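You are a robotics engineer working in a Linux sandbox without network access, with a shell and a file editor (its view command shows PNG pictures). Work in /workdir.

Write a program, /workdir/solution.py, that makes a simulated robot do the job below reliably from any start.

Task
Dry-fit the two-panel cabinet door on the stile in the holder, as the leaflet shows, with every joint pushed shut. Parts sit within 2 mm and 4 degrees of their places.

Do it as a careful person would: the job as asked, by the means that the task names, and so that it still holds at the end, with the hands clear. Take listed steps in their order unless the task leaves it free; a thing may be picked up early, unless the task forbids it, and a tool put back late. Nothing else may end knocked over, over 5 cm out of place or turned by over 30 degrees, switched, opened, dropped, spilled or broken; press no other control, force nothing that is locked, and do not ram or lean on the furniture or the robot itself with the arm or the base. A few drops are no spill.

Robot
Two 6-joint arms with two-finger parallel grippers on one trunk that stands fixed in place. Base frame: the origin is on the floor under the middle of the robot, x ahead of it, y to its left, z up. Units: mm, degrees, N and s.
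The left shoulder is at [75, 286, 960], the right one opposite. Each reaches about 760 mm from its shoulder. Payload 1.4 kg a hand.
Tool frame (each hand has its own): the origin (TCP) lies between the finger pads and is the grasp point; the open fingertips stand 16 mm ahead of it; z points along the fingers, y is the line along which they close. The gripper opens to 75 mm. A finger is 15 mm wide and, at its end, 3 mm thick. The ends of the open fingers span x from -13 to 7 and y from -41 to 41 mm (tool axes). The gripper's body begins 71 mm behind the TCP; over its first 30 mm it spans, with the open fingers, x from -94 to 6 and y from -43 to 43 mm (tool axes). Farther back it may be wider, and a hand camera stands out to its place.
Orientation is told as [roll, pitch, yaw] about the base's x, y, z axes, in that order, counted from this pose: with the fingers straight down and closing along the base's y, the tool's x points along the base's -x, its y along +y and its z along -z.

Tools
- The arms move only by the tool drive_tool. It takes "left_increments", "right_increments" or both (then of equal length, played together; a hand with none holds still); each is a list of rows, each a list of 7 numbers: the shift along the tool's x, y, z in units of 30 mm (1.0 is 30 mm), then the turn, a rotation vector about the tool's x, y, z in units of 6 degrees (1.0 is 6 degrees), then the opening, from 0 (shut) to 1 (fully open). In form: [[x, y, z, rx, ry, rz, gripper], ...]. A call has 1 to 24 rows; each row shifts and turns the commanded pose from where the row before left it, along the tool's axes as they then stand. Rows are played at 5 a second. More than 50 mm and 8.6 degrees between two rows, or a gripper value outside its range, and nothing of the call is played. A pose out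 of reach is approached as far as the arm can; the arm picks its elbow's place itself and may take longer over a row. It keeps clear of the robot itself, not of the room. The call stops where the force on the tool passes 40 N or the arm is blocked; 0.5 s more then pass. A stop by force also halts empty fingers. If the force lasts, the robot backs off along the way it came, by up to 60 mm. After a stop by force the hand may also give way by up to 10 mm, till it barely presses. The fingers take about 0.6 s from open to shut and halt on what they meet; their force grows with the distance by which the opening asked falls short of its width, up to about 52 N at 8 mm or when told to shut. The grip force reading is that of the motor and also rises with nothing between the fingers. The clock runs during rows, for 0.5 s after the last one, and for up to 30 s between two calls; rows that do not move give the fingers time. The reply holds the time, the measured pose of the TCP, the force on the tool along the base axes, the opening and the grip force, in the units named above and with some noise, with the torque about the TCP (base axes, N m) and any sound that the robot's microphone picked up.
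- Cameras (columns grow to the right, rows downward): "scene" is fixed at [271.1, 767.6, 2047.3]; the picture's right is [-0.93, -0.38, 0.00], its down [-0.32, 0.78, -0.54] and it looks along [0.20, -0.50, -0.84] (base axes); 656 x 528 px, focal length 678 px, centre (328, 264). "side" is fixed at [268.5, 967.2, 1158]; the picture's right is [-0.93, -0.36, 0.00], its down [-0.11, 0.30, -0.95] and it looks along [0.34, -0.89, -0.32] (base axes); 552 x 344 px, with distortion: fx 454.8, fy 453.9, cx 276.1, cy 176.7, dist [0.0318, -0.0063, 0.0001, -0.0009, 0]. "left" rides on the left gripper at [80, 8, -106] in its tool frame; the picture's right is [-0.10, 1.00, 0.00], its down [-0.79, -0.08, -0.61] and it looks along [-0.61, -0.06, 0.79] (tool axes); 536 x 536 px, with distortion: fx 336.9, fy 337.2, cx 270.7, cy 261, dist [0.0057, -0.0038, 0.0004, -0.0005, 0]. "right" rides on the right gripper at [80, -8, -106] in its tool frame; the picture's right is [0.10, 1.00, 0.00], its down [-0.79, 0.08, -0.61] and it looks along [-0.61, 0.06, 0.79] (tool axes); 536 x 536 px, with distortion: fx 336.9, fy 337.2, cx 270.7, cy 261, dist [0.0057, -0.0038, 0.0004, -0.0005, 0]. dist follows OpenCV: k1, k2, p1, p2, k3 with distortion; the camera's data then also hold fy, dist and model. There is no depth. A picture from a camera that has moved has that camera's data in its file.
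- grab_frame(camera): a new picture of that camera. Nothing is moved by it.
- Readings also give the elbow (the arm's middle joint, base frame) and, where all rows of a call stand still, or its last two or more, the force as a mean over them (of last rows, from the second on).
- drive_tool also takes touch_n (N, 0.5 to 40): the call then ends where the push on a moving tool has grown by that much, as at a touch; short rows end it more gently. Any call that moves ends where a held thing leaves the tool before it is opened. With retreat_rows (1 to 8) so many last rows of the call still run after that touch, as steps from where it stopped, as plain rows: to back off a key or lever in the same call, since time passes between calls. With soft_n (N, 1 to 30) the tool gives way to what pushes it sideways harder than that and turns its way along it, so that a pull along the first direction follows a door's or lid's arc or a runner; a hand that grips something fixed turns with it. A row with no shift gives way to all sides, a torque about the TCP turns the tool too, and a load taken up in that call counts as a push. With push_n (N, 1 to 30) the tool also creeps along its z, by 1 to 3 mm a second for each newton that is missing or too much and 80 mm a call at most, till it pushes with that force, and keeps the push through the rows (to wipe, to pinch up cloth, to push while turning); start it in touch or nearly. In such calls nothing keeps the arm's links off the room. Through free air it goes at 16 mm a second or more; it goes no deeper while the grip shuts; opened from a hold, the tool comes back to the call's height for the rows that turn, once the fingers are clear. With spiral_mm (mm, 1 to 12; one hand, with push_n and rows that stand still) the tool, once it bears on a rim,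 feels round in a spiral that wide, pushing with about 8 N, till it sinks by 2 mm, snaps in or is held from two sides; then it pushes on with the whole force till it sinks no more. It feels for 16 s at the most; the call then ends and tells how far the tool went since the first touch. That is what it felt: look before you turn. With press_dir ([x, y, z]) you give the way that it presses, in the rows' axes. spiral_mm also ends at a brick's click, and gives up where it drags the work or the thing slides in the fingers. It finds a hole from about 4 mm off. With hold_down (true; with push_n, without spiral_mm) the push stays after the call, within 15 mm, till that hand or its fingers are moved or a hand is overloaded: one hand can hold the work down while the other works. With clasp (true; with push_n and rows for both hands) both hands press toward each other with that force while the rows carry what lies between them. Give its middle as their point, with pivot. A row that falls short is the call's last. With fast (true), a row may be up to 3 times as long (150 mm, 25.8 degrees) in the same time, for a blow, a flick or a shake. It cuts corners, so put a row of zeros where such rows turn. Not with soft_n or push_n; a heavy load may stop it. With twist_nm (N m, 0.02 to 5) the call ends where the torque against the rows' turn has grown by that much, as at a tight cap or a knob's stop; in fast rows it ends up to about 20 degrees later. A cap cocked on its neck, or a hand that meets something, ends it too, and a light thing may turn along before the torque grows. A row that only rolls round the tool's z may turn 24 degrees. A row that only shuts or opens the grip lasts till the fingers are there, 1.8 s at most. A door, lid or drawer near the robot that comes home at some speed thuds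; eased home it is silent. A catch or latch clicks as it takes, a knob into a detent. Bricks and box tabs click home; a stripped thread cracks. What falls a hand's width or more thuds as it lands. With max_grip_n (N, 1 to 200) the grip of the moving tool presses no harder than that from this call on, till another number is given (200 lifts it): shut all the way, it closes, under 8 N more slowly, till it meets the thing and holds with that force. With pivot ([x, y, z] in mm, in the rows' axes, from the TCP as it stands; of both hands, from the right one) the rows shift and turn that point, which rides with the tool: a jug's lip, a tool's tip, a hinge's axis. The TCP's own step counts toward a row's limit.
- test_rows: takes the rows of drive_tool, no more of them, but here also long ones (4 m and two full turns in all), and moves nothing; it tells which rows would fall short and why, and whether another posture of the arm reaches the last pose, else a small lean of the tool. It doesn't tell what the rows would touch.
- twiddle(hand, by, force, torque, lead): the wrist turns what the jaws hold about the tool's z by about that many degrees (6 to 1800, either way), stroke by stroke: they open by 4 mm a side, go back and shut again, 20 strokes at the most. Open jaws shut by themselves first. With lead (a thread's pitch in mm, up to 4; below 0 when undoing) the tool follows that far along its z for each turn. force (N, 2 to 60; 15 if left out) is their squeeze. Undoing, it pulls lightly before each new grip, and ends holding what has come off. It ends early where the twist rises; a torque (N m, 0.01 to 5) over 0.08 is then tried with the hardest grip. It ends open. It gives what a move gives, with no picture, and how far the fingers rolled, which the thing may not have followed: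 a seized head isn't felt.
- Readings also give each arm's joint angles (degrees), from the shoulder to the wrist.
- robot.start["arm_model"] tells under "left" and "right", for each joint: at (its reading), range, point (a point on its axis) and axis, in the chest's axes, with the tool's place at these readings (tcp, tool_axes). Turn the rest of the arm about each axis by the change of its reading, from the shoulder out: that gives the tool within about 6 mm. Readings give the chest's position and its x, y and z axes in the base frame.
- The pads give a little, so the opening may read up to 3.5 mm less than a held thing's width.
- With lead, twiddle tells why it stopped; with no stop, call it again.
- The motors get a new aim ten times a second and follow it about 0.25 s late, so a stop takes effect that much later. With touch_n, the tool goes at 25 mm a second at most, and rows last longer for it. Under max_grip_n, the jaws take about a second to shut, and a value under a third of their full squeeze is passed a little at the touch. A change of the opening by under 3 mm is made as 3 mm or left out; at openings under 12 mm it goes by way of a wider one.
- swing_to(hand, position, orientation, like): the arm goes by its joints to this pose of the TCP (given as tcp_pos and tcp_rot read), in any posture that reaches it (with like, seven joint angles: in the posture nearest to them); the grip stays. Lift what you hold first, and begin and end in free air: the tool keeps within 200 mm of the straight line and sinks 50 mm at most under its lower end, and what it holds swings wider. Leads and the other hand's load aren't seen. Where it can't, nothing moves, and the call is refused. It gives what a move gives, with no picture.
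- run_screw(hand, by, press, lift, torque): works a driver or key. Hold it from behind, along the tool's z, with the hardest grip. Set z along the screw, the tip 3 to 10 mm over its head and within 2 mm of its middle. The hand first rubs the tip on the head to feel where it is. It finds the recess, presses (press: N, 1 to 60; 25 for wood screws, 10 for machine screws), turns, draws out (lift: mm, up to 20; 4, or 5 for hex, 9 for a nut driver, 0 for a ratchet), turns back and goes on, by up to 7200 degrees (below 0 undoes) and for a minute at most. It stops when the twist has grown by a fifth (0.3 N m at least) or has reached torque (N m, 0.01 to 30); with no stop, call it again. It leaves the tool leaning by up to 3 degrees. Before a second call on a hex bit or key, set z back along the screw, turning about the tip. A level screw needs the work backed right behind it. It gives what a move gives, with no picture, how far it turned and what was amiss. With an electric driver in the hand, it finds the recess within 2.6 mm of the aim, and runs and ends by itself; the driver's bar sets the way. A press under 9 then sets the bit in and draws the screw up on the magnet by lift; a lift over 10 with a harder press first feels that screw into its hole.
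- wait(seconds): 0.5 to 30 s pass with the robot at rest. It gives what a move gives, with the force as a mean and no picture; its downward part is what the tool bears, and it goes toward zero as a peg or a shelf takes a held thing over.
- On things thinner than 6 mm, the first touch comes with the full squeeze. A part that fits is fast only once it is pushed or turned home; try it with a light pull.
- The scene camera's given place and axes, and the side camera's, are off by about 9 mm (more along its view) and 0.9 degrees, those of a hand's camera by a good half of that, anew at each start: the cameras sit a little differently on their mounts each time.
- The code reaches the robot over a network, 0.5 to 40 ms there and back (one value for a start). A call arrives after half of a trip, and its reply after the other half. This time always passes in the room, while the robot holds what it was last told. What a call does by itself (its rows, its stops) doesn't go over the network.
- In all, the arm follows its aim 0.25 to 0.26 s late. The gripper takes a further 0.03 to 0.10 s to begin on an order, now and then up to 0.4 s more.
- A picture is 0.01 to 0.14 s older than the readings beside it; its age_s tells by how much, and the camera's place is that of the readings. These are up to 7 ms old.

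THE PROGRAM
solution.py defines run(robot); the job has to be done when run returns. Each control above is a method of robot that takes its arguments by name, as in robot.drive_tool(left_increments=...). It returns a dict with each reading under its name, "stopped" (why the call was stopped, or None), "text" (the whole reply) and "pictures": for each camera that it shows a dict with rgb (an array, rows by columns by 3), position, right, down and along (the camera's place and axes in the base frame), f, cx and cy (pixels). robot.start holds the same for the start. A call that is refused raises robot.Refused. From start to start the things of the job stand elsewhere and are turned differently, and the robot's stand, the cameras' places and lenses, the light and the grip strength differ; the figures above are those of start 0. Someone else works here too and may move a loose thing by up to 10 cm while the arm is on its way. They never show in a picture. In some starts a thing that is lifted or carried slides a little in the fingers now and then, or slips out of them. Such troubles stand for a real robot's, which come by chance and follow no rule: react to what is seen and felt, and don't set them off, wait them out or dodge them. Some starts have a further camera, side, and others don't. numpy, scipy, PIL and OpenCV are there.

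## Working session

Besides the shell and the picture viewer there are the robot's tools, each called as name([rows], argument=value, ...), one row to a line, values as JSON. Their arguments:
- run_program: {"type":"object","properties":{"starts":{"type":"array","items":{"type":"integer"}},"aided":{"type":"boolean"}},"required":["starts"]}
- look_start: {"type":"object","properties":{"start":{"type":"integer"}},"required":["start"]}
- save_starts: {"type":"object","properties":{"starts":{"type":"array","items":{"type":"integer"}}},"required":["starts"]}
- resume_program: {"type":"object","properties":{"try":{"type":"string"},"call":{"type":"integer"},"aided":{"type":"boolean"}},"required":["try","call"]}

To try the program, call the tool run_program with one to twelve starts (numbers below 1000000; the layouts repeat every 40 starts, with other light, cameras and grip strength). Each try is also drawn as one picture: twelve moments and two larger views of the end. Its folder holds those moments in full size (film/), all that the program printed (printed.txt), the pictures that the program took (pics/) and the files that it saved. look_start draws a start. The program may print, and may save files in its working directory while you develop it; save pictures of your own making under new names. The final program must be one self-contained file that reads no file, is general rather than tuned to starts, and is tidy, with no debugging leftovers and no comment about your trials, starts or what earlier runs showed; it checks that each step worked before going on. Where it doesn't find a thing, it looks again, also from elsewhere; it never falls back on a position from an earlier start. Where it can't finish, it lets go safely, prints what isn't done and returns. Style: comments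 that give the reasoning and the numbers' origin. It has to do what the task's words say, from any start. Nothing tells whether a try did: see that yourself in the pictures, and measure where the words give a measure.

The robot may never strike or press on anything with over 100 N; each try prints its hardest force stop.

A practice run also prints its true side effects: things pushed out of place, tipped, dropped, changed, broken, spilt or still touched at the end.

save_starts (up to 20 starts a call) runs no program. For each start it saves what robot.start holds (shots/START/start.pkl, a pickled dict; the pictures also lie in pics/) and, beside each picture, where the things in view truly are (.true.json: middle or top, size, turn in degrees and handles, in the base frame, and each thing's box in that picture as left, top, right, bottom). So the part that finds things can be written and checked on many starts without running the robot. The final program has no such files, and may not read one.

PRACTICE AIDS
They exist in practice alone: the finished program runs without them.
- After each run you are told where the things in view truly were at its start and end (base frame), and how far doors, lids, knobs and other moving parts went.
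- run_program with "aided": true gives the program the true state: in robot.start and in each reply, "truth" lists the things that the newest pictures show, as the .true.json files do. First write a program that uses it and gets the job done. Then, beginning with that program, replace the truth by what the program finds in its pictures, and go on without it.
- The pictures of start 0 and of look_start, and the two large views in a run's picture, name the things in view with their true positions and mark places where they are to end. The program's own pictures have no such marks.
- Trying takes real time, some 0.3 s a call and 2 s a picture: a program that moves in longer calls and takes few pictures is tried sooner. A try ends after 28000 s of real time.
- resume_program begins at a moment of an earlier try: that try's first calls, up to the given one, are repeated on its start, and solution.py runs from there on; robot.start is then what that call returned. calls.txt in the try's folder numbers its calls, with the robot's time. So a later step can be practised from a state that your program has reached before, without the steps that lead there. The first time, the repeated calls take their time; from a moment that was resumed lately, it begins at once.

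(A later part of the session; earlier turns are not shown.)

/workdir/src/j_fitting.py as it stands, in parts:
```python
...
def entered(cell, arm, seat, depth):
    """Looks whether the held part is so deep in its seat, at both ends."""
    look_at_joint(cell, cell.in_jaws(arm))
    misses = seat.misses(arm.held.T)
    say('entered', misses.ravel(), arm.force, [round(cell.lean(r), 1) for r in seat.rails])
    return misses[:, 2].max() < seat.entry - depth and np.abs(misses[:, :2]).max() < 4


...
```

run_program(starts=[20,3,7,9,12,22], aided=true)

```text
start 20: the program ran to its end; ended at 1334 s after 622 calls; force stops 0; side effects: none; picture: runs/029_start20/film.png
truly, at the start (base frame, mm): door stile middle [412.0, -78.0, 750.0], turned -86.0 degrees; narrow rail middle [401.0, 155.0, 750.0], turned -84.0 degrees; wide rail middle [450.0, 266.0, 750.0], turned -80.0 degrees; narrow rail middle [434.0, 405.0, 750.0], turned -86.0 degrees; beech tenon middle [355.0, -345.0, 765.0], turned -72.0 degrees; beech tenon middle [376.0, -408.0, 765.0], turned -72.0 degrees; beech tenon middle [403.0, -330.0, 765.0], turned -72.0 degrees; beech tenon middle [423.0, -392.0, 765.0], turned -72.0 degrees; beech tenon middle [450.0, -314.0, 765.0], turned -72.0 degrees; beech tenon middle [471.0, -376.0, 765.0], turned -72.0 degrees; door panel middle [664.0, -301.0, 818.0], turned -125.0 degrees; door panel middle [710.0, -333.0, 818.0], turned -125.0 degrees; door stile middle [547.0, -60.0, 774.0], turned -90.0 degrees; tenon block middle [413.0, -361.0, 749.0], turned -72.0 degrees; panel stand middle [689.0, -319.0, 753.0], turned -125.0 degrees
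truly, at the end (base frame, mm): door stile middle [412.0, -78.0, 750.0], turned -86.0 degrees; narrow rail middle [546.0, 99.0, 862.0], turned -90.0 degrees; wide rail middle [547.0, -59.0, 862.0], turned -90.0 degrees; narrow rail middle [547.0, -218.0, 862.0], turned 91.0 degrees; beech tenon middle [423.0, -392.0, 765.0], turned -71.0 degrees; beech tenon middle [449.0, -314.0, 765.0], turned -71.0 degrees; beech tenon middle [470.0, -376.0, 765.0], turned -71.0 degrees; door panel middle [547.0, -140.0, 861.0], turned 90.0 degrees; door panel middle [700.0, -339.0, 829.0], turned -126.0 degrees; door stile middle [547.0, -60.0, 774.0], turned -90.0 degrees
not done: left panel, upper left tenon, upper middle tenon, upper right tenon, upper stile
calls 622 1225s

start 3: the program ran to its end; ended at 1401 s after 816 calls; force stops 0; side effects: none; picture: runs/029_start3/film.png
truly, at the start (base frame, mm): door stile middle [334.0, -107.0, 750.0], turned -86.0 degrees; narrow rail middle [412.0, 181.0, 750.0], turned -81.0 degrees; wide rail middle [356.0, 275.0, 750.0], turned -99.0 degrees; narrow rail middle [369.0, 363.0, 750.0], turned -99.0 degrees; beech tenon middle [314.0, -397.0, 765.0], turned -77.0 degrees; beech tenon middle [328.0, -461.0, 765.0], turned -77.0 degrees; beech tenon middle [363.0, -386.0, 765.0], turned -77.0 degrees; beech tenon middle [377.0, -450.0, 765.0], turned -77.0 degrees; beech tenon middle [412.0, -375.0, 765.0], turned -77.0 degrees; beech tenon middle [426.0, -439.0, 765.0], turned -77.0 degrees; door panel middle [592.0, -376.0, 818.0], turned -127.0 degrees; door panel middle [637.0, -410.0, 818.0], turned -127.0 degrees; door stile middle [569.0, 3.0, 762.0], turned 86.0 degrees; tenon block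 middle [370.0, -418.0, 749.0], turned -77.0 degrees; panel stand middle [617.0, -395.0, 753.0], turned -127.0 degrees
truly, at the end (base frame, mm): door stile middle [497.0, -60.0, 949.0], turned 90.0 degrees; narrow rail middle [497.0, -217.0, 862.0], turned 90.0 degrees; wide rail middle [497.0, -60.0, 862.0], turned -90.0 degrees; narrow rail middle [497.0, 97.0, 862.0], turned -90.0 degrees; beech tenon middle [497.0, 97.0, 797.0], turned 89.0 degrees; door panel middle [497.0, -141.0, 861.0], turned -90.0 degrees; door panel middle [497.0, 22.0, 861.0], turned -90.0 degrees; door stile middle [497.0, -60.0, 774.0], turned 90.0 degrees; tenon block middle [369.0, -418.0, 749.0], turned -77.0 degrees
The door is together.
calls 816 1584s

start 7: the program ran to its end; ended at 1508 s after 893 calls; force stops 0; side effects: none; picture: runs/029_start7/film.png
truly, at the start (base frame, mm): door stile middle [384.0, 4.0, 750.0], turned -88.0 degrees; narrow rail middle [431.0, 239.0, 750.0], turned -102.0 degrees; wide rail middle [513.0, 370.0, 750.0], turned -81.0 degrees; narrow rail middle [550.0, 488.0, 750.0], turned -61.0 degrees; beech tenon middle [437.0, -278.0, 765.0], turned -73.0 degrees; beech tenon middle [455.0, -341.0, 765.0], turned -73.0 degrees; beech tenon middle [485.0, -264.0, 765.0], turned -73.0 degrees; beech tenon middle [503.0, -327.0, 765.0], turned -73.0 degrees; beech tenon middle [532.0, -250.0, 765.0], turned -73.0 degrees; beech tenon middle [551.0, -313.0, 765.0], turned -73.0 degrees; door panel middle [680.0, -214.0, 818.0], turned -129.0 degrees; door panel middle [724.0, -249.0, 818.0], turned -129.0 degrees; door stile middle [639.0, 50.0, 774.0], turned 38.0 degrees; tenon block middle [494.0, -295.0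, 749.0], turned -73.0 degrees
truly, at the end (base frame, mm): door stile middle [597.0, 41.0, 949.0], turned -90.0 degrees; narrow rail middle [597.0, 199.0, 862.0], turned -90.0 degrees; wide rail middle [597.0, 41.0, 862.0], turned -90.0 degrees; narrow rail middle [597.0, -117.0, 862.0], turned 90.0 degrees; beech tenon middle [597.0, 199.0, 796.0], turned 90.0 degrees; beech tenon middle [597.0, 40.0, 797.0], turned -91.0 degrees; beech tenon middle [597.0, -117.0, 797.0], turned -90.0 degrees; beech tenon middle [597.0, 199.0, 927.0], turned 89.0 degrees; beech tenon middle [597.0, 42.0, 927.0], turned 89.0 degrees; beech tenon middle [597.0, -117.0, 927.0], turned -89.0 degrees; door panel middle [597.0, 123.0, 861.0], turned -90.0 degrees; door panel middle [597.0, -40.0, 861.0], turned -90.0 degrees; door stile middle [597.0, 40.0, 774.0], turned 90.0 degrees
The door is together.
calls 893 1697s

start 9: the program ran to its end; ended at 1280 s after 724 calls; force stops 0; side effects: none; picture: runs/029_start9/film.png
truly, at the start (base frame, mm): door stile middle [371.0, 41.0, 750.0], turned -78.0 degrees; narrow rail middle [395.0, 280.0, 750.0], turned -97.0 degrees; wide rail middle [409.0, 369.0, 750.0], turned -101.0 degrees; narrow rail middle [516.0, 490.0, 750.0], turned -101.0 degrees; beech tenon middle [380.0, -235.0, 765.0], turned -88.0 degrees; beech tenon middle [383.0, -301.0, 765.0], turned -88.0 degrees; beech tenon middle [430.0, -233.0, 765.0], turned -88.0 degrees; beech tenon middle [433.0, -299.0, 765.0], turned -88.0 degrees; beech tenon middle [480.0, -231.0, 765.0], turned -88.0 degrees; beech tenon middle [483.0, -297.0, 765.0], turned -88.0 degrees; door panel middle [601.0, -294.0, 818.0], turned -122.0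 degrees; door panel middle [648.0, -323.0, 818.0], turned -122.0 degrees; door stile middle [638.0, 96.0, 762.0], turned -78.0 degrees; tenon block middle [432.0, -266.0, 749.0], turned -88.0 degrees
truly, at the end (base frame, mm): door stile middle [371.0, 41.0, 750.0], turned -78.0 degrees; narrow rail middle [410.0, 401.0, 750.0], turned -176.0 degrees; wide rail middle [686.0, 44.0, 750.0], turned -84.0 degrees; narrow rail middle [627.0, -159.0, 766.0], turned 79.0 degrees; beech tenon middle [547.0, 198.0, 797.0], turned -90.0 degrees; beech tenon middle [547.0, 39.0, 797.0], turned -90.0 degrees; beech tenon middle [547.0, -118.0, 797.0], turned -90.0 degrees; beech tenon middle [415.0, 324.0, 751.0], turned 1.0 degrees; beech tenon middle [479.0, -231.0, 765.0], turned -88.0 degrees; beech tenon middle [482.0, -297.0, 765.0], turned -88.0 degrees; door panel middle [676.0, 147.0, 743.0], turned -87.0 degrees; door panel middle [655.0, -66.0, 764.0], turned -102.0 degrees; door stile middle [547.0, 40.0, 774.0], turned -90.0 degrees
not done: upper left tenon, upper middle tenon, upper right tenon, upper stile
calls 724 1476s

start 12: the program ran to its end; ended at 1749 s after 1283 calls; force stops 0; side effects: none; picture: runs/029_start12/film.png
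truly, at the start (base frame, mm): door stile middle [347.0, -42.0, 750.0], turned -94.0 degrees; narrow rail middle [410.0, 225.0, 750.0], turned -85.0 degrees; wide rail middle [423.0, 324.0, 750.0], turned -89.0 degrees; narrow rail middle [378.0, 446.0, 750.0], turned -97.0 degrees; beech tenon middle [375.0, -297.0, 765.0], turned -96.0 degrees; beech tenon middle [369.0, -363.0, 765.0], turned -96.0 degrees; beech tenon middle [425.0, -302.0, 765.0], turned -96.0 degrees; beech tenon middle [418.0, -368.0, 765.0], turned -96.0 degrees; beech tenon middle [475.0, -307.0, 765.0], turned -96.0 degrees; beech tenon middle [468.0, -373.0, 765.0], turned -96.0 degrees; door panel middle [579.0, -355.0, 818.0], turned -126.0 degrees; door panel middle [625.0, -388.0, 818.0], turned -126.0 degrees; door stile middle [596.0, -23.0, 774.0], turned 150.0 degrees; tenon block middle [422.0, -335.0, 749.0], turned -96.0 degrees
truly, at the end (base frame, mm): door stile middle [347.0, -42.0, 750.0], turned -94.0 degrees; narrow rail middle [547.0, -167.0, 862.0], turned 89.0 degrees; wide rail middle [547.0, -10.0, 862.0], turned -89.0 degrees; narrow rail middle [547.0, 147.0, 862.0], turned -89.0 degrees; beech tenon middle [425.0, -302.0, 765.0], turned -96.0 degrees; beech tenon middle [474.0, -307.0, 765.0], turned -96.0 degrees; beech tenon middle [468.0, -373.0, 765.0], turned -96.0 degrees; door panel middle [547.0, -92.0, 861.0], turned -90.0 degrees; door panel middle [573.0, 425.0, 743.0], turned -170.0 degrees; door stile middle [547.0, -10.0, 774.0], turned 90.0 degrees
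not done: left panel, upper left tenon, upper middle tenon, upper right tenon, upper stile
calls 1283 2125s

start 22: the program ran to its end; ended at 1836 s after 1275 calls; force stops 1, the hardest at 40 N; side effects: none; picture: runs/029_start22/film.png
truly, at the start (base frame, mm): door stile middle [324.0, -91.0, 750.0], turned -92.0 degrees; narrow rail middle [321.0, 141.0, 750.0], turned -88.0 degrees; wide rail middle [365.0, 227.0, 750.0], turned -87.0 degrees; narrow rail middle [321.0, 330.0, 750.0], turned -79.0 degrees; beech tenon middle [335.0, -353.0, 765.0], turned -116.0 degrees; beech tenon middle [306.0, -412.0, 765.0], turned -116.0 degrees; beech tenon middle [380.0, -375.0, 765.0], turned -116.0 degrees; beech tenon middle [351.0, -434.0, 765.0], turned -116.0 degrees; beech tenon middle [425.0, -397.0, 765.0], turned -116.0 degrees; beech tenon middle [395.0, -456.0, 765.0], turned -116.0 degrees; door panel middle [591.0, -379.0, 818.0], turned -56.0 degrees; door panel middle [637.0, -348.0, 818.0], turned -56.0 degrees; door stile middle [503.0, -84.0, 774.0], turned 45.0 degrees; tenon block middle [365.0, -405.0, 749.0], turned -116.0 degrees
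truly, at the end (base frame, mm): door stile middle [492.0, -110.0, 950.0], turned 90.0 degrees; narrow rail middle [494.0, -267.0, 862.0], turned 89.0 degrees; wide rail middle [494.0, -110.0, 862.0], turned -90.0 degrees; narrow rail middle [494.0, 48.0, 862.0], turned -90.0 degrees; beech tenon middle [497.0, -110.0, 797.0], turned -90.0 degrees; beech tenon middle [497.0, 48.0, 797.0], turned 90.0 degrees; beech tenon middle [492.0, 48.0, 928.0], turned -89.0 degrees; beech tenon middle [497.0, -267.0, 797.0], turned -90.0 degrees; beech tenon middle [492.0, -267.0, 927.0], turned -90.0 degrees; beech tenon middle [492.0, -110.0, 927.0], turned -89.0 degrees; door panel middle [495.0, -27.0, 861.0], turned 90.0 degrees; door panel middle [495.0, -190.0, 861.0], turned 90.0 degrees; door stile middle [497.0, -110.0, 774.0], turned 90.0 degrees
The door is together.
calls 1275 2128s
```

```bash
cd /workdir; for s in 20 3 7 9 12 22; do echo "== $s"; ./trc $s | grep '=====\|SETBACK' | cut -c1-100 | tr '\n' ';' | sed 's/=====//g; s/SETBACK/!!/g; s/ tenon;/ t;/g; s/the //g' | cut -c1-1300; echo; done; grep -h '] groove' runs/029*/trace.txt | awk '{print $3,$4,$NF}' | sort | awk '{k=$1" "$2; a[k]=a[k]" "$3} END{for(k in a) print k,a[k]}'
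```

```text
== 20
[5]  lower stile;[58]  lower left t;[116]  lower middle t;[155]  lower right t;[197]  left rail;[218] !! left arm was stopped: stopped in row 6 (left hand): held thing left tool; ;[223]  left rail;[262]  middle rail;[302]  right rail;[358]  right panel;[414]  left panel;[434] !! left arm was stopped: stopped in row 3 (right hand): held thing left tool;;[438]  left panel;[455] !! not found: panel;[458]  left panel;[486] !! panel is not seen clearly;[489]  left panel;[506] !! not found: panel;[509]  left panel;[537] !! no grasp gets panel into its seat;[540]  left panel;[568] !! panel is not seen clearly;[571]  left panel;[588] !! not found: panel;[591]  left panel;[619] !! panel is not seen clearly;

== 3
[6]  lower stile;[104]  lower left t;[147]  lower middle t;[192]  lower right t;[233]  left rail;[273]  middle rail;[312]  right rail;[367]  right panel;[432]  left panel;[470]  upper left t;[512]  upper middle t;[552]  upper right t;[597]  upper stile;[639] !! stile has its groove on other side;[643]  upper stile;[756]  upper stile;

== 7
[5]  lower stile;[107]  lower left t;[165]  lower middle t;[237]  lower right t;[275]  left rail;[326]  middle rail;[334] !! rail is not where it should be;[337]  middle rail;[380]  right rail;[435]  left panel;[501]  right panel;[552] !! right arm does not reach;[557]  right panel;[572] !! something holds right arm back;[576]  right panel;[610]  upper left t;[672]  upper middle t;[723]  upper right t;[769]  upper stile;[796] !! stile has its groove on other side;[800]  upper stile;[827]  upper stile;

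== 9
[5]  lower stile;[128]  lower left t;[181]  lower middle t;[228]  lower right t;[275]  left rail;[315]  middle rail;[362]  right rail;[423]  left panel;[493]  right panel;[538]  upper left t;[633] !! tenon is not where it should be;[637]  upper left t;[642] !! tenon is not where it should be;[646]  upper left t;[651] !! tenon is not where it should be;[655]  upper left t;[660] !! tenon is not where it should be;[664]  upper left t;[669] !! tenon is not where it should be;[673]  upper left t;[678] !! tenon is not where it should be;[682]  upper left t;[693] !! tenon is not where it should be;[699]  upper left t;[710] !! tenon is not where it should be;

== 12
[5]  lower stile;[138]  lower left t;[195]  lower middle t;[235]  lower right t;[285]  left rail;[337]  middle rail;[376]  right rail;[427]  right panel;[490]  left panel;[582] !! right arm does not reach;[587]  left panel;[738] !! panel does not go in;[742]  left panel;[876] !! panel does not go in;[882]  left panel;[909] !! something holds left arm back;[917]  left panel;[991] !! left arm does not reach;[996]  left panel;[1001] !! left arm does not reach;[1005]  left panel;[1130] !! panel does not go in;[1135]  left panel;[1270] !! panel does not go in;

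== 22
[6]  lower stile;[106]  lower left t;[210]  lower middle t;[252]  lower right t;[296]  left rail;[339]  middle rail;[378]  right rail;[439]  right panel;[508]  left panel;[787] !! panel does not go in;[796]  left panel;[941]  upper left t;[986]  upper middle t;[1042]  upper right t;[1087]  upper stile;[1123] !! stile has its groove on other side;[1127]  upper stile;[1207]  upper stile;

stile -1  0.25 0.40 0.45 0.86 0.91 0.98
rail -1  0.93 0.96 0.99 1.00 1.00 1.01 1.01 1.03 1.03 1.03 1.04 1.05
stile 1  0.31 0.33 0.34 0.35 0.36 0.37 0.38 0.41 0.43 0.44 0.45 0.46 0.47 0.60 0.67 0.81 0.83 0.87 0.89
rail 1  0.20 0.21 0.24 0.24 0.26 0.27 0.29 0.30 0.32 0.33 0.34 0.36 0.52 0.76 0.82
```

```bash
cd /workdir; sed -i 's/\[round(cell.lean(r), 1) for r in seat.rails\]/np.array([cell.lean(r) for r in seat.rails])/' src/j_fitting.py; W=140 ./ev 20 | awk '/===== left panel/{f=1} f' | grep -v 'groove\|still' | sed 's/np.float64//g' | cut -c1-130 | head -24; echo; W=140 ./ev 9 | awk '/===== upper left/{f=1} f' | grep -v 'groove\|still' | sed 's/np.float64//g' | cut -c1-130 | head -32
```

```text
[414] ===== left panel
[419] plan 2.2 right [37.9 0. 59.8 135.8 0. -118.1] 0.0 (6, 133)
[433] plan 1.8 right [37.3 -0. 59.1 134.6 -0.4 -119.3] 0.0 (6, 133)
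[434] drive_tool ['stopped in row 3 (right hand): the held thing left the tool; the commanded pose is now the measured one']
[434] SETBACK the left arm was stopped: stopped in row 3 (right hand): the held thing left the tool; the commanded pose is now the
[438] ===== left panel
[455] SETBACK not found: panel
[458] ===== left panel
[486] SETBACK the panel is not seen clearly
[489] ===== left panel
[506] SETBACK not found: panel
[509] ===== left panel
[537] SETBACK no grasp gets the panel into its seat
[540] ===== left panel
[568] SETBACK the panel is not seen clearly
[571] ===== left panel
[588] SETBACK not found: panel
[591] ===== left panel
[619] SETBACK the panel is not seen clearly
[622] PRINT not done: left panel, upper left tenon, upper middle tenon, upper right tenon, upper stile

[538] ===== upper left tenon
[543] plan 2.7 right [-4.9 0. 20.9 175.7 -0. 39.] 0.0 None
[554] plan 2.5 right [-4.6 0.1 21.5 175.8 0. 38.1] 0.0 None
[568] plan 1.5 left [-0.1 -9.1 -11.6 -60.9 -61.4 -74.3] 0.0 (0, 6)
[583] down [0.5 1.9 19.5 0.5 1.9 19.5] [0.2 0.3 1.2]
[587] entered [-0.4 3.5 12.6 -0.4 4.1 12.6] [-0.7 -0.3 0.] [(0.8)]
[590] look L144 ['left', 'right'] False sup 0.68/354 | tenon 0.38/48 [0. 0. 0. 0. 0. 0.] | stile 0.73/306 [0. 0. 0. 0. 0. 0.] | ra
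[590] look L145 ['left', 'right'] False sup 0.69/364 | tenon 0.49/59 [0. 0. 0. 0. 0. 0.] | stile 0.73/304 [0. 0. 0. 0. 0. 0.] | ra
[597] look L147 ['left', 'right'] False sup 0.69/360 | tenon 0.46/58 [0. 0. 0. 0. 0. 0.] | stile 0.73/301 [0. 0. 0. 0. 0. 0.] | ra
[597] look L148 ['left', 'right'] False sup 0.70/362 | tenon 0.48/60 [0. 0. 0. 0. 0. 0.] | stile 0.74/301 [0. 0. 0. 0. 0. 0.] | ra
[601] look L150 ['left', 'right'] False sup 0.69/360 | tenon 0.46/58 [0. 0. 0. 0. 0. 0.] | stile 0.74/301 [0. 0. 0. 0. 0. 0.] | ra
[601] look L151 ['left', 'right'] False sup 0.69/361 | tenon 0.46/59 [0. 0. 0. 0. 0. 0.] | stile 0.74/302 [0. 0. 0. 0. 0. 0.] | ra
[619] down [-1.1 2.6 22.4 -1.1 2.7 22.5] [-4.4 0.8 3.4]
[623] look L155 ['left', 'right'] False sup 0.76/354 | tenon 0.44/36 [0. 0. 0. 0. 0. 0.] | stile 0.80/317 [0. 0. 0. 0. 0. 0.] | ra
[623] look L156 ['left', 'right'] False sup 0.77/346 | tenon 0.40/28 [0. 0. 0. 0. 0. 0.] | stile 0.80/317 [0. 0. 0. 0. 0. 0.] | ra
[623] entered [-0.4 4.2 11.7 -0.4 4.2 11.8] [-1.1 0.3 1.8] [(1.0)]
[627] FAR 0 left [12.9 0.6 0.1 -0.2 2.4 0.2] [0. -0.9 0.1 -1.6 -0. -0.3] [3. -0.7 -2.4]
[628] FAR 1 left [12.2 0.8 -1.9 -0.2 1.9 0.1] [-0. -0.5 -0.6 -0.8 -0.1 -0.3] [4.1 -0.5 -4.2]
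[629] FAR 2 left [11. 0.8 -2.8 -0.1 2. 0.2] [-0. -0.1 -0.6 -1.4 0. -0.3] [1.8 0.4 -4.]
[633] look L159 ['left', 'right'] False sup 0.60/343 | tenon 0.36/46 [0. 0. 0. 0. 0. 0.] | stile 0.64/296 [0. 0. 0. 0. 0. 0.] | ra
[633] look L160 ['left', 'right'] False sup 0.60/352 | tenon 0.40/56 [0. 0. 0. 0. 0. 0.] | stile 0.64/296 [0. 0. 0. 0. 0. 0.] | ra
[633] look L161 ['left', 'right'] False sup 0.60/345 | tenon 0.33/49 [0. 0. 0. 0. 0. 0.] | stile 0.64/296 [0. 0. 0. 0. 0. 0.] | ra
[633] SETBACK the tenon is not where it should be
[637] ===== upper left tenon
[637] plan 1.6 left [0. -12.5 -10.3 -60.3 -60.3 -74.6] 0.0 (0, 6)
[642] look L162 ['left', 'right'] False sup 0.62/423 | tenon 0.32/55 [0. 0. 0. 0. 0. 0.] | stile 0.65/350 [0. 0. 0. 0. 0. 0.] | ra
[642] look L163 ['left', 'right'] False sup 0.63/425 | tenon 0.38/58 [0. 0. 0. 0. 0. 0.] | stile 0.65/350 [0. 0. 0. 0. 0. 0.] | ra
[642] look L164 ['left', 'right'] False sup 0.63/425 | tenon 0.38/58 [0. 0. 0. 0. 0. 0.] | stile 0.65/350 [0. 0. 0. 0. 0. 0.] | ra
[642] SETBACK the tenon is not where it should be
[646] ===== upper left tenon
[646] plan 2.1 left [0. -12.5 -10.3 -60.3 -60.3 -74.6] 0.0 (0, 6)
[651] look L165 ['left', 'right'] False sup 0.62/417 | tenon 0.39/58 [0. 0. 0. 0. 0. 0.] | stile 0.65/345 [0. 0. 0. 0. 0. 0.] | ra
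```

```bash
cd /workdir; for s in 20 3 7 9 12 22; do ./trc $s | grep -A2 '] groove' | grep -v '^--' | awk -v s=$s '/groove/{g=$0; r=$NF} /show L/{if(g!="" && r>0.5 && r<0.93) print s, g, $NF; g=""}'; done; ./trc 3 | grep '] groove stile'
```

```text
[45] groove stile 1 40 [65.8 77.2 66. 62.6 62.1] 0.87
[49] groove stile 1 35 [174.6 167. 90.4 73.4 80.4] 0.43
[72] groove stile 1 28 [157.2 143.7 61.5 50.2 67.5] 0.33
[72] groove stile 1 31 [148.2 144.1 66.1 78.9 77.5] 0.45
[639] groove stile -1 18 [229.2 217. 56.1 140.6 148.5] 0.25
```

```bash
cd /workdir; for s in 20 3 7 9 12 22; do ./trc $s | awk -v s=$s '/\] groove/{g=$0; r=$NF} /show L/{if(g!="" && r>0.5 && r<0.995) print s, g, $NF; g=""}'; done > /tmp/gl; cat /tmp/gl; python3 - <<'E'
import cv2,numpy as np
ims=[]
for l in open('/tmp/gl'):
    w=l.split()
    if float(w[-2])>0.92 : continue
    i=cv2.imread(f'/workdir/runs/029_start{w[0]}/{w[-1]}.jpg'); i=cv2.resize(i[100:650],(536,275),interpolation=cv2.INTER_AREA)
    cv2.putText(i,' '.join([w[0],w[3],w[4],w[-2]]),(5,20),0,.6,(0,255,255),2); ims.append(i)
while len(ims)%3: ims.append(0*ims[0])
cv2.imwrite('/workdir/dev/m.png',np.vstack([np.hstack(ims[i:i+3]) for i in range(0,len(ims),3)]))
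E
```

```text
20 [44] groove stile 1 40 [75. 87.9 72.6 67.5 67.9] 0.83 L016
20 [46] groove stile 1 40 [87.5 74.8 48.8 51.7 62.5] 0.60 L018
20 [227] groove rail -1 40 [48.7 57.5 52.3 53.4 54.5] 0.99 L068
3 [45] groove stile 1 40 [65.8 77.2 66. 62.6 62.1] 0.87 L016
7 [46] groove stile 1 40 [65.8 77.5 66.3 63.9 65.] 0.89 L016
9 [48] groove stile 1 40 [77.4 94. 74.5 69.5 71.8] 0.81 L016
9 [50] groove stile 1 40 [80.4 66.8 49.2 54.1 63.4] 0.67 L018
9 [57] groove rail 1 40 [82.1 107.2 87.1 77.3 78.3] 0.82 L022
9 [65] groove rail 1 40 [108.8 132.5 109.6 97.1 91.3] 0.76 L028
9 [67] groove rail 1 40 [98.8 123.9 68.9 58.8 58.1] 0.52 L030
12 [46] groove stile -1 40 [92.8 77.3 76.1 73.1 79.1] 0.86 L016
12 [55] groove rail -1 40 [59.2 72.9 63.5 65.4 66.9] 0.96 L022
22 [50] groove stile -1 40 [66.9 56.9 56.5 56.3 59.4] 0.91 L016
22 [54] groove rail -1 40 [37.4 50.2 40.9 43.9 45.6] 0.93 L020
```

View /workdir/dev/m.png

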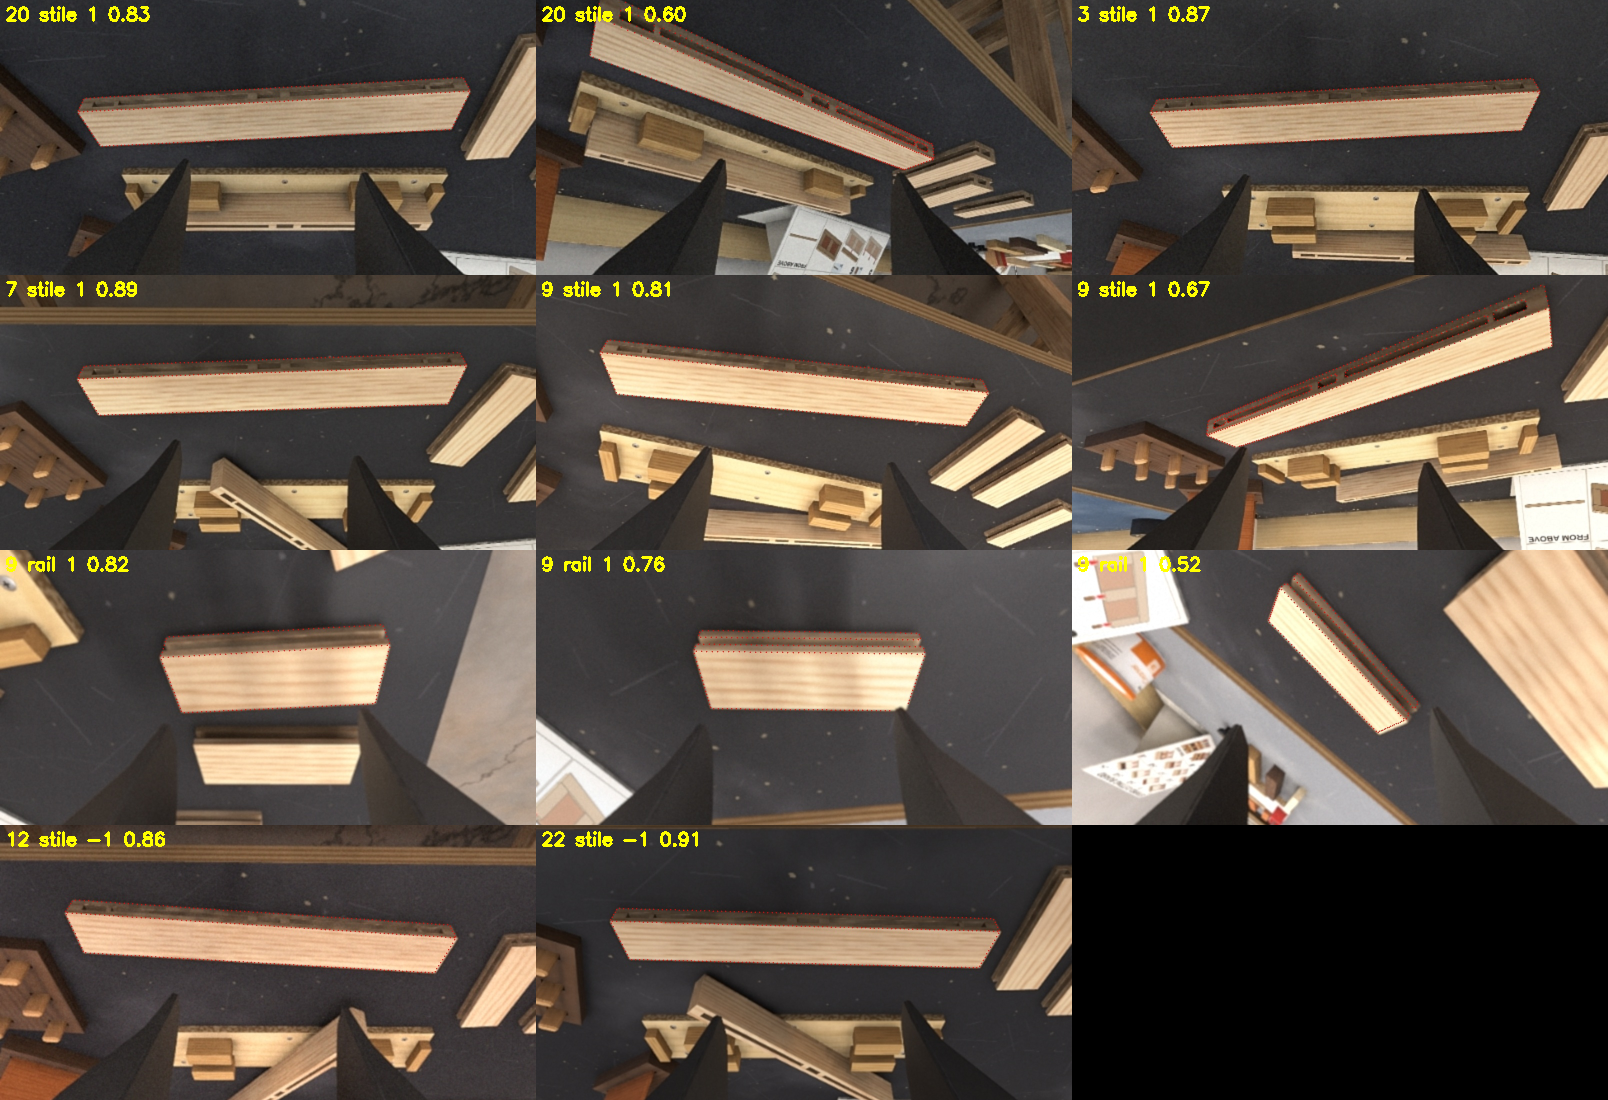

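```bash
cd /workdir; W=330 ./trc 9 | awk -F'[][]' '$2>=568 && $2<=590' | cut -c1-330; ./mo 9 142 143 -s 0.75
```

```text
[568] look L139 ['left'] True sup 0.80/292 | tenon 0.99/43 [-0.7 0.1 0.1 -0.1 -1. 0.3] cam 0.4/0.1 0.9s
[568] plan 1.5 left [-0.1 -9.1 -11.6 -60.9 -61.4 -74.3] 0.0 (0, 6)
[573] look L140 ['left', 'right'] True sup 0.74/362 | tenon 0.80/60 [-0.8 -0. 1.4 -0.1 -2.5 0.1] | stile 0.72/302 [-0.3 0. 0.1 -0.1 -0. 0.] | rail 0.68/139 [-0.3 -0. 0. 0.3 0. 0.4] | rail 0.89/80 [0.2 0. 0. 0.2 0. -0.9] | rail 0.00/0 [0. 0. 0. 0. 0. 0.] | panel 0.44/46 [-0. 0. 0. -0.6 0. 0.2] | panel 0.87/30 [-0.1 0. 0. 0. 0. -0
[573] line 7 [4.8 -2.5 10.5 4.6 -2.5 10.6]
[576] look L141 ['left', 'right'] True sup 0.75/367 | tenon 0.76/58 [-0.1 -0.1 0.3 -0. -1.3 0.] | stile 0.75/309 [0. 0. 0. -0. -0. -0.] | rail 0.69/146 [-0. -0. 0. 0.1 0. 0.4] | rail 0.90/80 [0.1 -0. 0. 0.3 0. -0.9] | rail 0.00/0 [0. 0. 0. 0. 0. 0.] | panel 0.58/47 [-0. 0. 0. -0.5 0. 0.1] | panel 0.87/30 [-0.1 0. 0. 0.1 0. 0.1] 
[576] line 4 [1.3 0.7 2.6 1.3 0.7 2.5]
[582] look L142 ['left', 'right'] True sup 0.75/368 | tenon 0.76/58 [-0. -0. -0.1 -0.1 0.9 0.] | stile 0.75/309 [0. 0. 0. -0. -0. -0.] | rail 0.70/146 [0. -0. 0. 0.1 0. 0.4] | rail 0.89/80 [0.1 -0. 0. 0.3 0. -0.9] | rail 0.00/0 [0. 0. 0. 0. 0. 0.] | panel 0.60/47 [-0. 0. 0. -0.6 0. 0.1] | panel 0.86/30 [-0.1 0. 0. 0.1 0. 0.1] | 
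[582] line 4 [-0.1 0.6 0.6 -0. 0.6 0.6]
[583] down [0.5 1.9 19.5 0.5 1.9 19.5] [0.2 0.3 1.2]
[587] look L143 ['left', 'right'] True sup 0.79/349 | tenon 0.66/32 [-0.5 -0.1 0.5 0. 0. -0.1] | stile 0.80/317 [-0.1 0. -0. 0. 0. 0.] | rail 0.80/152 [-0.2 -0.1 0. 0.5 0. -1.3] | rail 0.90/81 [0.1 0. 0. 0.1 0. -0.6] | rail 0.00/0 [0. 0. 0. 0. 0. 0.] | panel 0.64/48 [-0. 0. 0. -0.3 0. 0.1] | panel 0.80/30 [-0. 0. 0. -0.2 0. 0.1]
[587] entered [-0.4 3.5 12.6 -0.4 4.1 12.6] [-0.7 -0.3 0.] [np.float64(0.8)]
[590] look L144 ['left', 'right'] False sup 0.68/354 | tenon 0.38/48 [0. 0. 0. 0. 0. 0.] | stile 0.73/306 [0. 0. 0. 0. 0. 0.] | rail 0.64/142 [0. 0. 0. 0. 0. 0.] | rail 0.89/81 [0. 0. 0. 0. 0. 0.] | rail 0.00/0 [0. 0. 0. 0. 0. 0.] | panel 0.71/47 [0. 0. 0. 0. 0. 0.] | panel 0.76/29 [0. 0. 0. 0. 0. 0.] | rail 0.73/301 [0. 0. 0. 0
[590] look L145 ['left', 'right'] False sup 0.69/364 | tenon 0.49/59 [0. 0. 0. 0. 0. 0.] | stile 0.73/304 [0. 0. 0. 0. 0. 0.] | rail 0.64/140 [0. 0. 0. 0. 0. 0.] | rail 0.89/81 [0. 0. 0. 0. 0. 0.] | rail 0.00/0 [0. 0. 0. 0. 0. 0.] | panel 0.70/47 [0. 0. 0. 0. 0. 0.] | panel 0.76/29 [0. 0. 0. 0. 0. 0.] | rail 0.73/299 [0. 0. 0. 0
[590] look L146 ['left', 'right'] True sup 0.70/365 | tenon 0.51/60 [0.3 0. -1.1 -0. 5.1 -0.2] | stile 0.73/304 [-0.1 0. 0.1 -0. 0. 0.] | rail 0.64/140 [-0.1 -0.1 0. 0.8 0. -1.5] | rail 0.90/81 [0.1 0. 0. -0.1 0. -0.5] | rail 0.00/0 [0. 0. 0. 0. 0. 0.] | panel 0.70/47 [-0. 0. 0. -0.4 0. 0.1] | panel 0.76/29 [-0.1 0. 0. -0.3 0. -
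[590] line 7 [-0.2 0.5 -3.1 0.5 0.5 -3.]
```

View /workdir/dev/m.png

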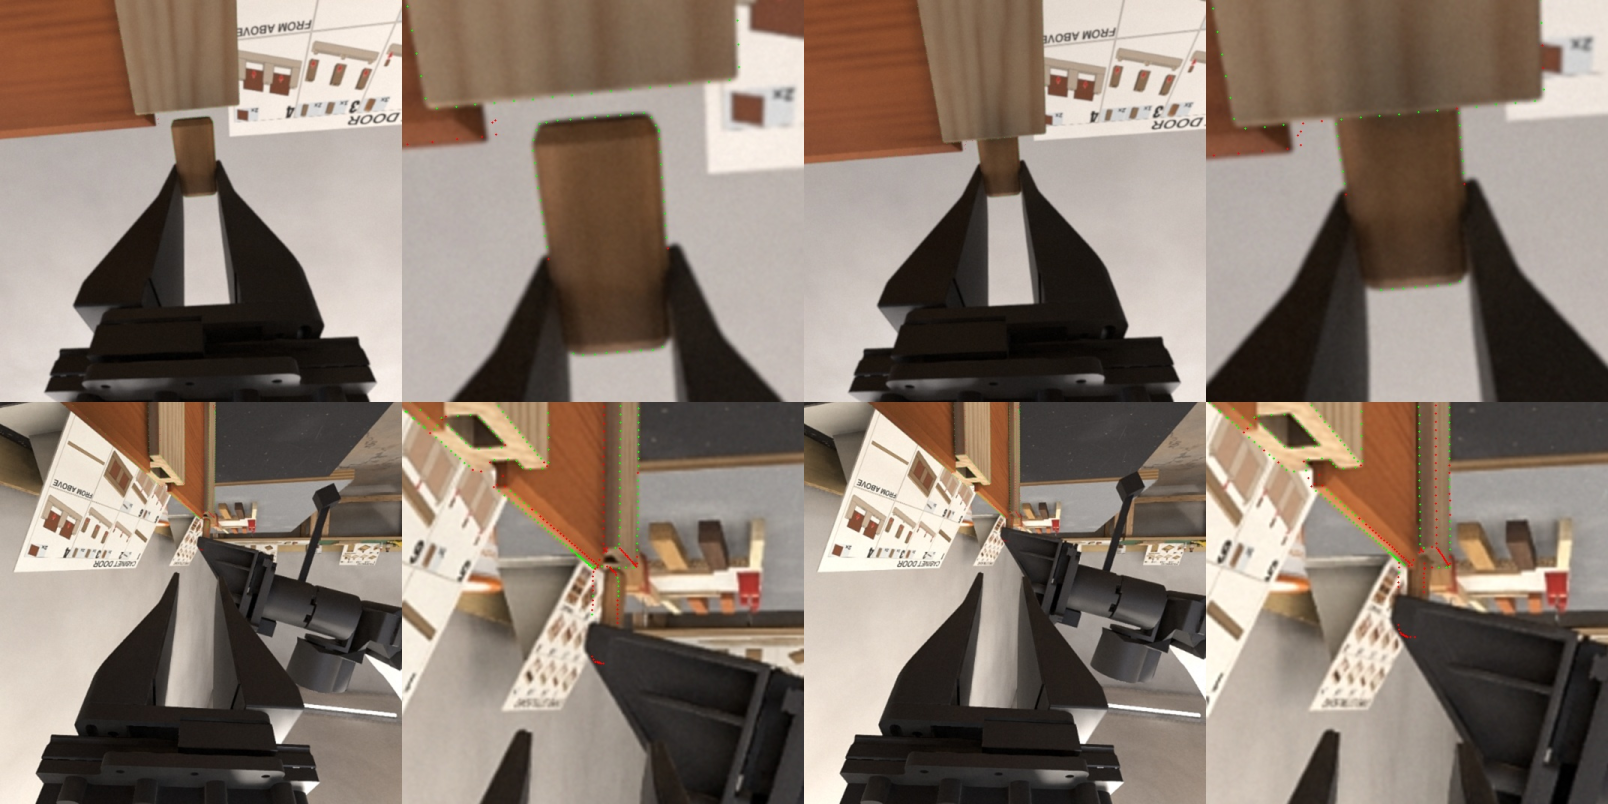

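```bash
cd /workdir; f() { W=150 ./trc $1 | awk -F'[][]' -v a=$2 -v b=$3 '$2>=a && $2<=b' | grep -v 'look L.*True\|show\|PRINT\|still\|groove' | sed 's/np.float64//g; s/| stile.*//' | cut -c1-125; }; f 12 490 625 | head -42; echo; f 22 508 560 | head -18; echo; f 7 501 610 | grep -v line
```

```text
[490] seated right panel [-0.2 0.3 1. -0.2 -0. 1.8] [(0.1), (-0.0)]
[490] true 1.3576919607267612 [([547.0, -90.0, 861.0], -90.0, 0)]
[490] ===== left panel
[495] plan 1.6 right [60.7 0. 62.4 147.4 0. -103.2] 0.0 (6, 80)
[506] clamped 5.2 [1. 0. 1.2 0. 0.1 0.]
[508] plan 1.3 right [59.8 -0.1 60.4 146.9 -0.4 -103.8] 0.0 (3, 100)
[514] line 7 [-3.4 -0.2 6.9 -3.5 -0.1 6.2]
[520] line 4 [-2.8 0.1 3.6 -1.7 0.1 3.3]
[527] line 4 [1.5 0.5 -2.2 0.5 0.5 -2.1]
[534] line 4 [-0.8 0.7 2.1 -0.5 0.7 2.]
[541] line 4 [-0.6 -0.2 -2.2 -1.8 -0.1 -2.3]
[549] entered [-1. 0.1 130.6 -1. 0.3 130.6] [9.6 2.6 2.5] [(-0.7), (-1.0)]
[550] slid [-0.4 -2.7 121.1 -0.4 -2.9 120.9] [-12.2 -2. -4.5]
[551] slid [-5.1 -5.7 120.7 -5.1 -4.7 117.5] [3.2 -0.2 2.8]
[554] line 7 [-1.6 4.5 3.9 -2.2 4.6 0.6]
[555] FAR 0 right [21. 1.4 8.5 -1. 1. 2.7] [-0.1 -2.4 0.5 -0.9 -0.1 -0.2] [8.9 2.6 -0.1]
[556] FAR 1 right [-16.7 1.7 -8. 0.9 -0.8 -2.4] [0.1 1.7 0.3 0.5 -0. 0.3] [1.3 -0.2 -0.1]
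[561] line 4 [-6.1 -1.7 -2.6 -5.5 -1.7 -2.1]
[568] line 4 [-3.1 -0.3 -2.3 -3. -0.3 -2.2]
[575] line 4 [-2.6 -1.3 4.8 -2.2 -1.3 4.5]
[582] line 4 [-0.1 -1.1 -3. -1.1 -1.1 -2.9]
[582] SETBACK the right arm does not reach
[587] ===== left panel
[587] plan 1.7 right [59. -0. 60.8 147.7 0.3 -102.8] 0.0 (6, 80)
[592] look L137 ['left', 'right'] False sup 0.65/375 | panel 0.38/103 [0. 0. 0. 0. 0. 0.] 
[592] look L138 ['left', 'right'] False sup 0.65/375 | panel 0.37/103 [0. 0. 0. 0. 0. 0.] 
[592] line 7 [6.9 -6.1 -6.1 7.1 -6.1 -4.3]
[599] look L140 ['left', 'right'] False sup 0.70/372 | panel 0.36/101 [0. 0. 0. 0. 0. 0.] 
[599] look L141 ['left', 'right'] False sup 0.70/370 | panel 0.37/99 [0. 0. 0. 0. 0. 0.] 
[599] line 4 [-5.2 8.8 29.3 -2.5 8.8 25.6]
[603] line 4 [1. 1.4 -0.3 -1.2 1.4 -0.1]
[610] line 4 [-2.1 0.3 -0.9 -1. 0.3 -0.5]
[615] line 4 [0.7 0.3 -0.2 0.2 0.3 -0.4]
[620] entered [-2. 5.7 140.2 -2.1 2.3 139.2] [9.6 2.3 3.6] [(-0.5), (-2.2)]
[623] line 7 [4.7 2.5 0.5 5.6 2.5 -0.4]

[508] seated right panel [-0.1 -0.6 1.1 -0.1 0.4 0.9] [(-0.4), (0.1)]
[508] true 1.0378015306000208 [([497.0, -191.0, 861.0], 90.0, 0)]
[508] ===== left panel
[512] plan 1.5 right [-52.4 0. 72.2 0. 160. -0.] 0.0 None
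[522] clamped 5.1 [-0. -0. 0.6 0. 0.3 0.]
[524] plan 1.3 right [-51.8 0. 71.4 0.4 160.1 -0.3] 0.0 None
[538] plan 0.1 left [37.1 0.1 63.2 -146.9 -0.5 103.5] 0.0 (0, 20)
[543] line 7 [3. 5.2 10.5 5.4 5.2 9.9]
[544] FAR 0 left [-2. 4.4 -4.2 -0.8 -0. 0.9] [0.4 0. 0.5 0.1 -0.3 0.5] [-1.5 1. -0.8]
[545] FAR 1 left [-1.4 3.9 -3.5 -0.6 -0. 0.6] [0.4 -0.2 0.9 -0.3 -0.2 0.4] [0.5 1.8 0.]
[550] line 4 [2. 2. 1. 3.6 2. 0.6]
[551] FAR 0 left [-0.2 3.7 -2.4 -0.7 0.3 0.6] [0.3 -0.2 0.7 -0.3 -0.5 0.5] [0.2 0. 0.1]
[552] FAR 1 left [0.1 3.4 -2.1 -0.7 -0. 0.7] [0.3 0.1 -0.2 0.7 -0.3 0.2] [2.7 -0.3 1.4]
[557] line 4 [2.5 2.4 0.3 3.7 2.5 -0.1]
[558] FAR 0 left [0.9 3.8 -2.3 -0.6 0.3 0.2] [0.3 -0.4 0.7 -0.3 -0.4 0.3] [2. -1. 0.2]
[559] FAR 1 left [1.5 3.6 -1.9 -0.6 0.2 0.4] [0.3 -0.1 0. 0.3 -0.4 0.3] [-5.5 2.1 -4.]

[501] seated left panel [0.3 -0.4 0.5 0.3 -0. 0.9] [(-0.3), (-0.4)]
[501] true 0.6875335046420687 [([597.0, 122.0, 861.0], -90.0, 0)]
[501] ===== right panel
[507] plan 1.6 right [37.2 0. 4.4 147.4 -0. -103.2] 0.0 (6, 80)
[517] clamped 5.3 [0.6 0. 0.9 0. 0.3 -0.]
[519] plan 1.5 right [35.7 -0.1 3.3 -146.2 0.3 104.9] 0.0 (6, 80)
[552] SETBACK the right arm does not reach
[557] ===== right panel
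[557] plan 2.1 right [34.5 0.1 3.9 -147.6 0.7 102.2] 0.0 (14, 133)
[562] look L135 ['left', 'right'] False sup 0.61/460 | panel 0.38/152 [0. 0. 0. 0. 0. 0.] 
[562] look L136 ['left', 'right'] False sup 0.61/456 | panel 0.38/149 [0. 0. 0. 0. 0. 0.] 
[563] FAR 0 right [-10. -8. -1.7 0.7 -1.1 -2.3] [0. 0. 1.4 0.9 0.7 0.2] [6.4 -0.2 2.3]
[564] FAR 1 right [-10.4 -4.2 -2.5 0.6 -0.9 -2.] [0. 1. -0.2 1.3 0.6 0.1] [8.9 -0.9 3.9]
[565] FAR 2 right [-9.4 -4.6 -2.8 0.5 -0.6 -1.8] [0. 0.5 0.7 0.2 0.4 0.4] [2.1 -0.6 3.1]
[566] FAR 3 right [-8.7 -4.9 -2. 0.5 -0.8 -1.8] [0. 0.5 0.4 0.9 0.5 0.2] [0.6 -0.5 4.8]
[569] look L138 ['left', 'right'] False sup 0.67/530 | panel 0.49/139 [0. 0. 0. 0. 0. 0.] 
[570] FAR 0 right [-12.2 -2.5 -2.2 0.2 -1. -2.1] [-0.1 0.9 0.4 0.1 0.8 0.8] [-3.2 0.7 0.4]
[571] FAR 1 right [-11.1 -5.2 -2.1 0.6 -1.1 -2.] [0. 0.8 0.2 1.5 0.9 -0.2] [4.5 0.9 4.9]
[572] FAR 2 right [-10.4 -5.7 -1.4 0.5 -1.1 -2.2] [-0. 0.4 0.7 1.2 0.9 0.1] [-2.3 -0.4 3.6]
[572] SETBACK something holds the right arm back
[576] ===== right panel
[576] plan 2.6 right [33.6 0.1 -13. -147.7 0.9 102.3] 0.0 (14, 133)
[581] look L140 ['left', 'right'] False sup 0.62/554 | panel 0.45/136 [0. 0. 0. 0. 0. 0.] 
[601] entered [-0.4 -0.3 133.5 -0.4 1.2 131.5] [-4.9 1.2 -1.8] [(-0.5), (0.3)]
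[604] drive_tool ['heard: thud']
[605] stood up 5 15.3744331762962 [-0.1 -0.1 0.3 -0.2 0.3 0.1]
[608] followed [-19.5 28.2 35.8 -24. -25.6 -21.6 -14.3 -39.2 -35.4 -38.5 -43. -44.9 -47.1 -45.2 -47.9 -50.9 -45.8 -51.2 -28.]
[610] seated right panel [0.3 0.5 0.7 0.3 -0.7 1.5] [(-0.7), (-0.8)]
[610] true 1.1353177232982716 [([597.0, -40.0, 861.0], -90.0, 0)]
[610] ===== upper left tenon
```

```bash
cd /workdir; L() { W=60 ./trc $1 | awk -F'[][]' -v a=$2 '$2==a' | grep -o 'L[0-9][0-9][0-9]' | tail -1; }; python3 - <<E
import cv2,numpy as np
ims=[cv2.imread(f'/workdir/runs/029_start{s}/{l}.jpg') for s,l in ((22,"$(L 22 550)"),(7,"$(L 7 569)"),(12,"$(L 12 549)"))]
cv2.imwrite('/workdir/dev/m.png',np.hstack([i[:,:536] for i in ims]))
E
```

```text
(no output)
```

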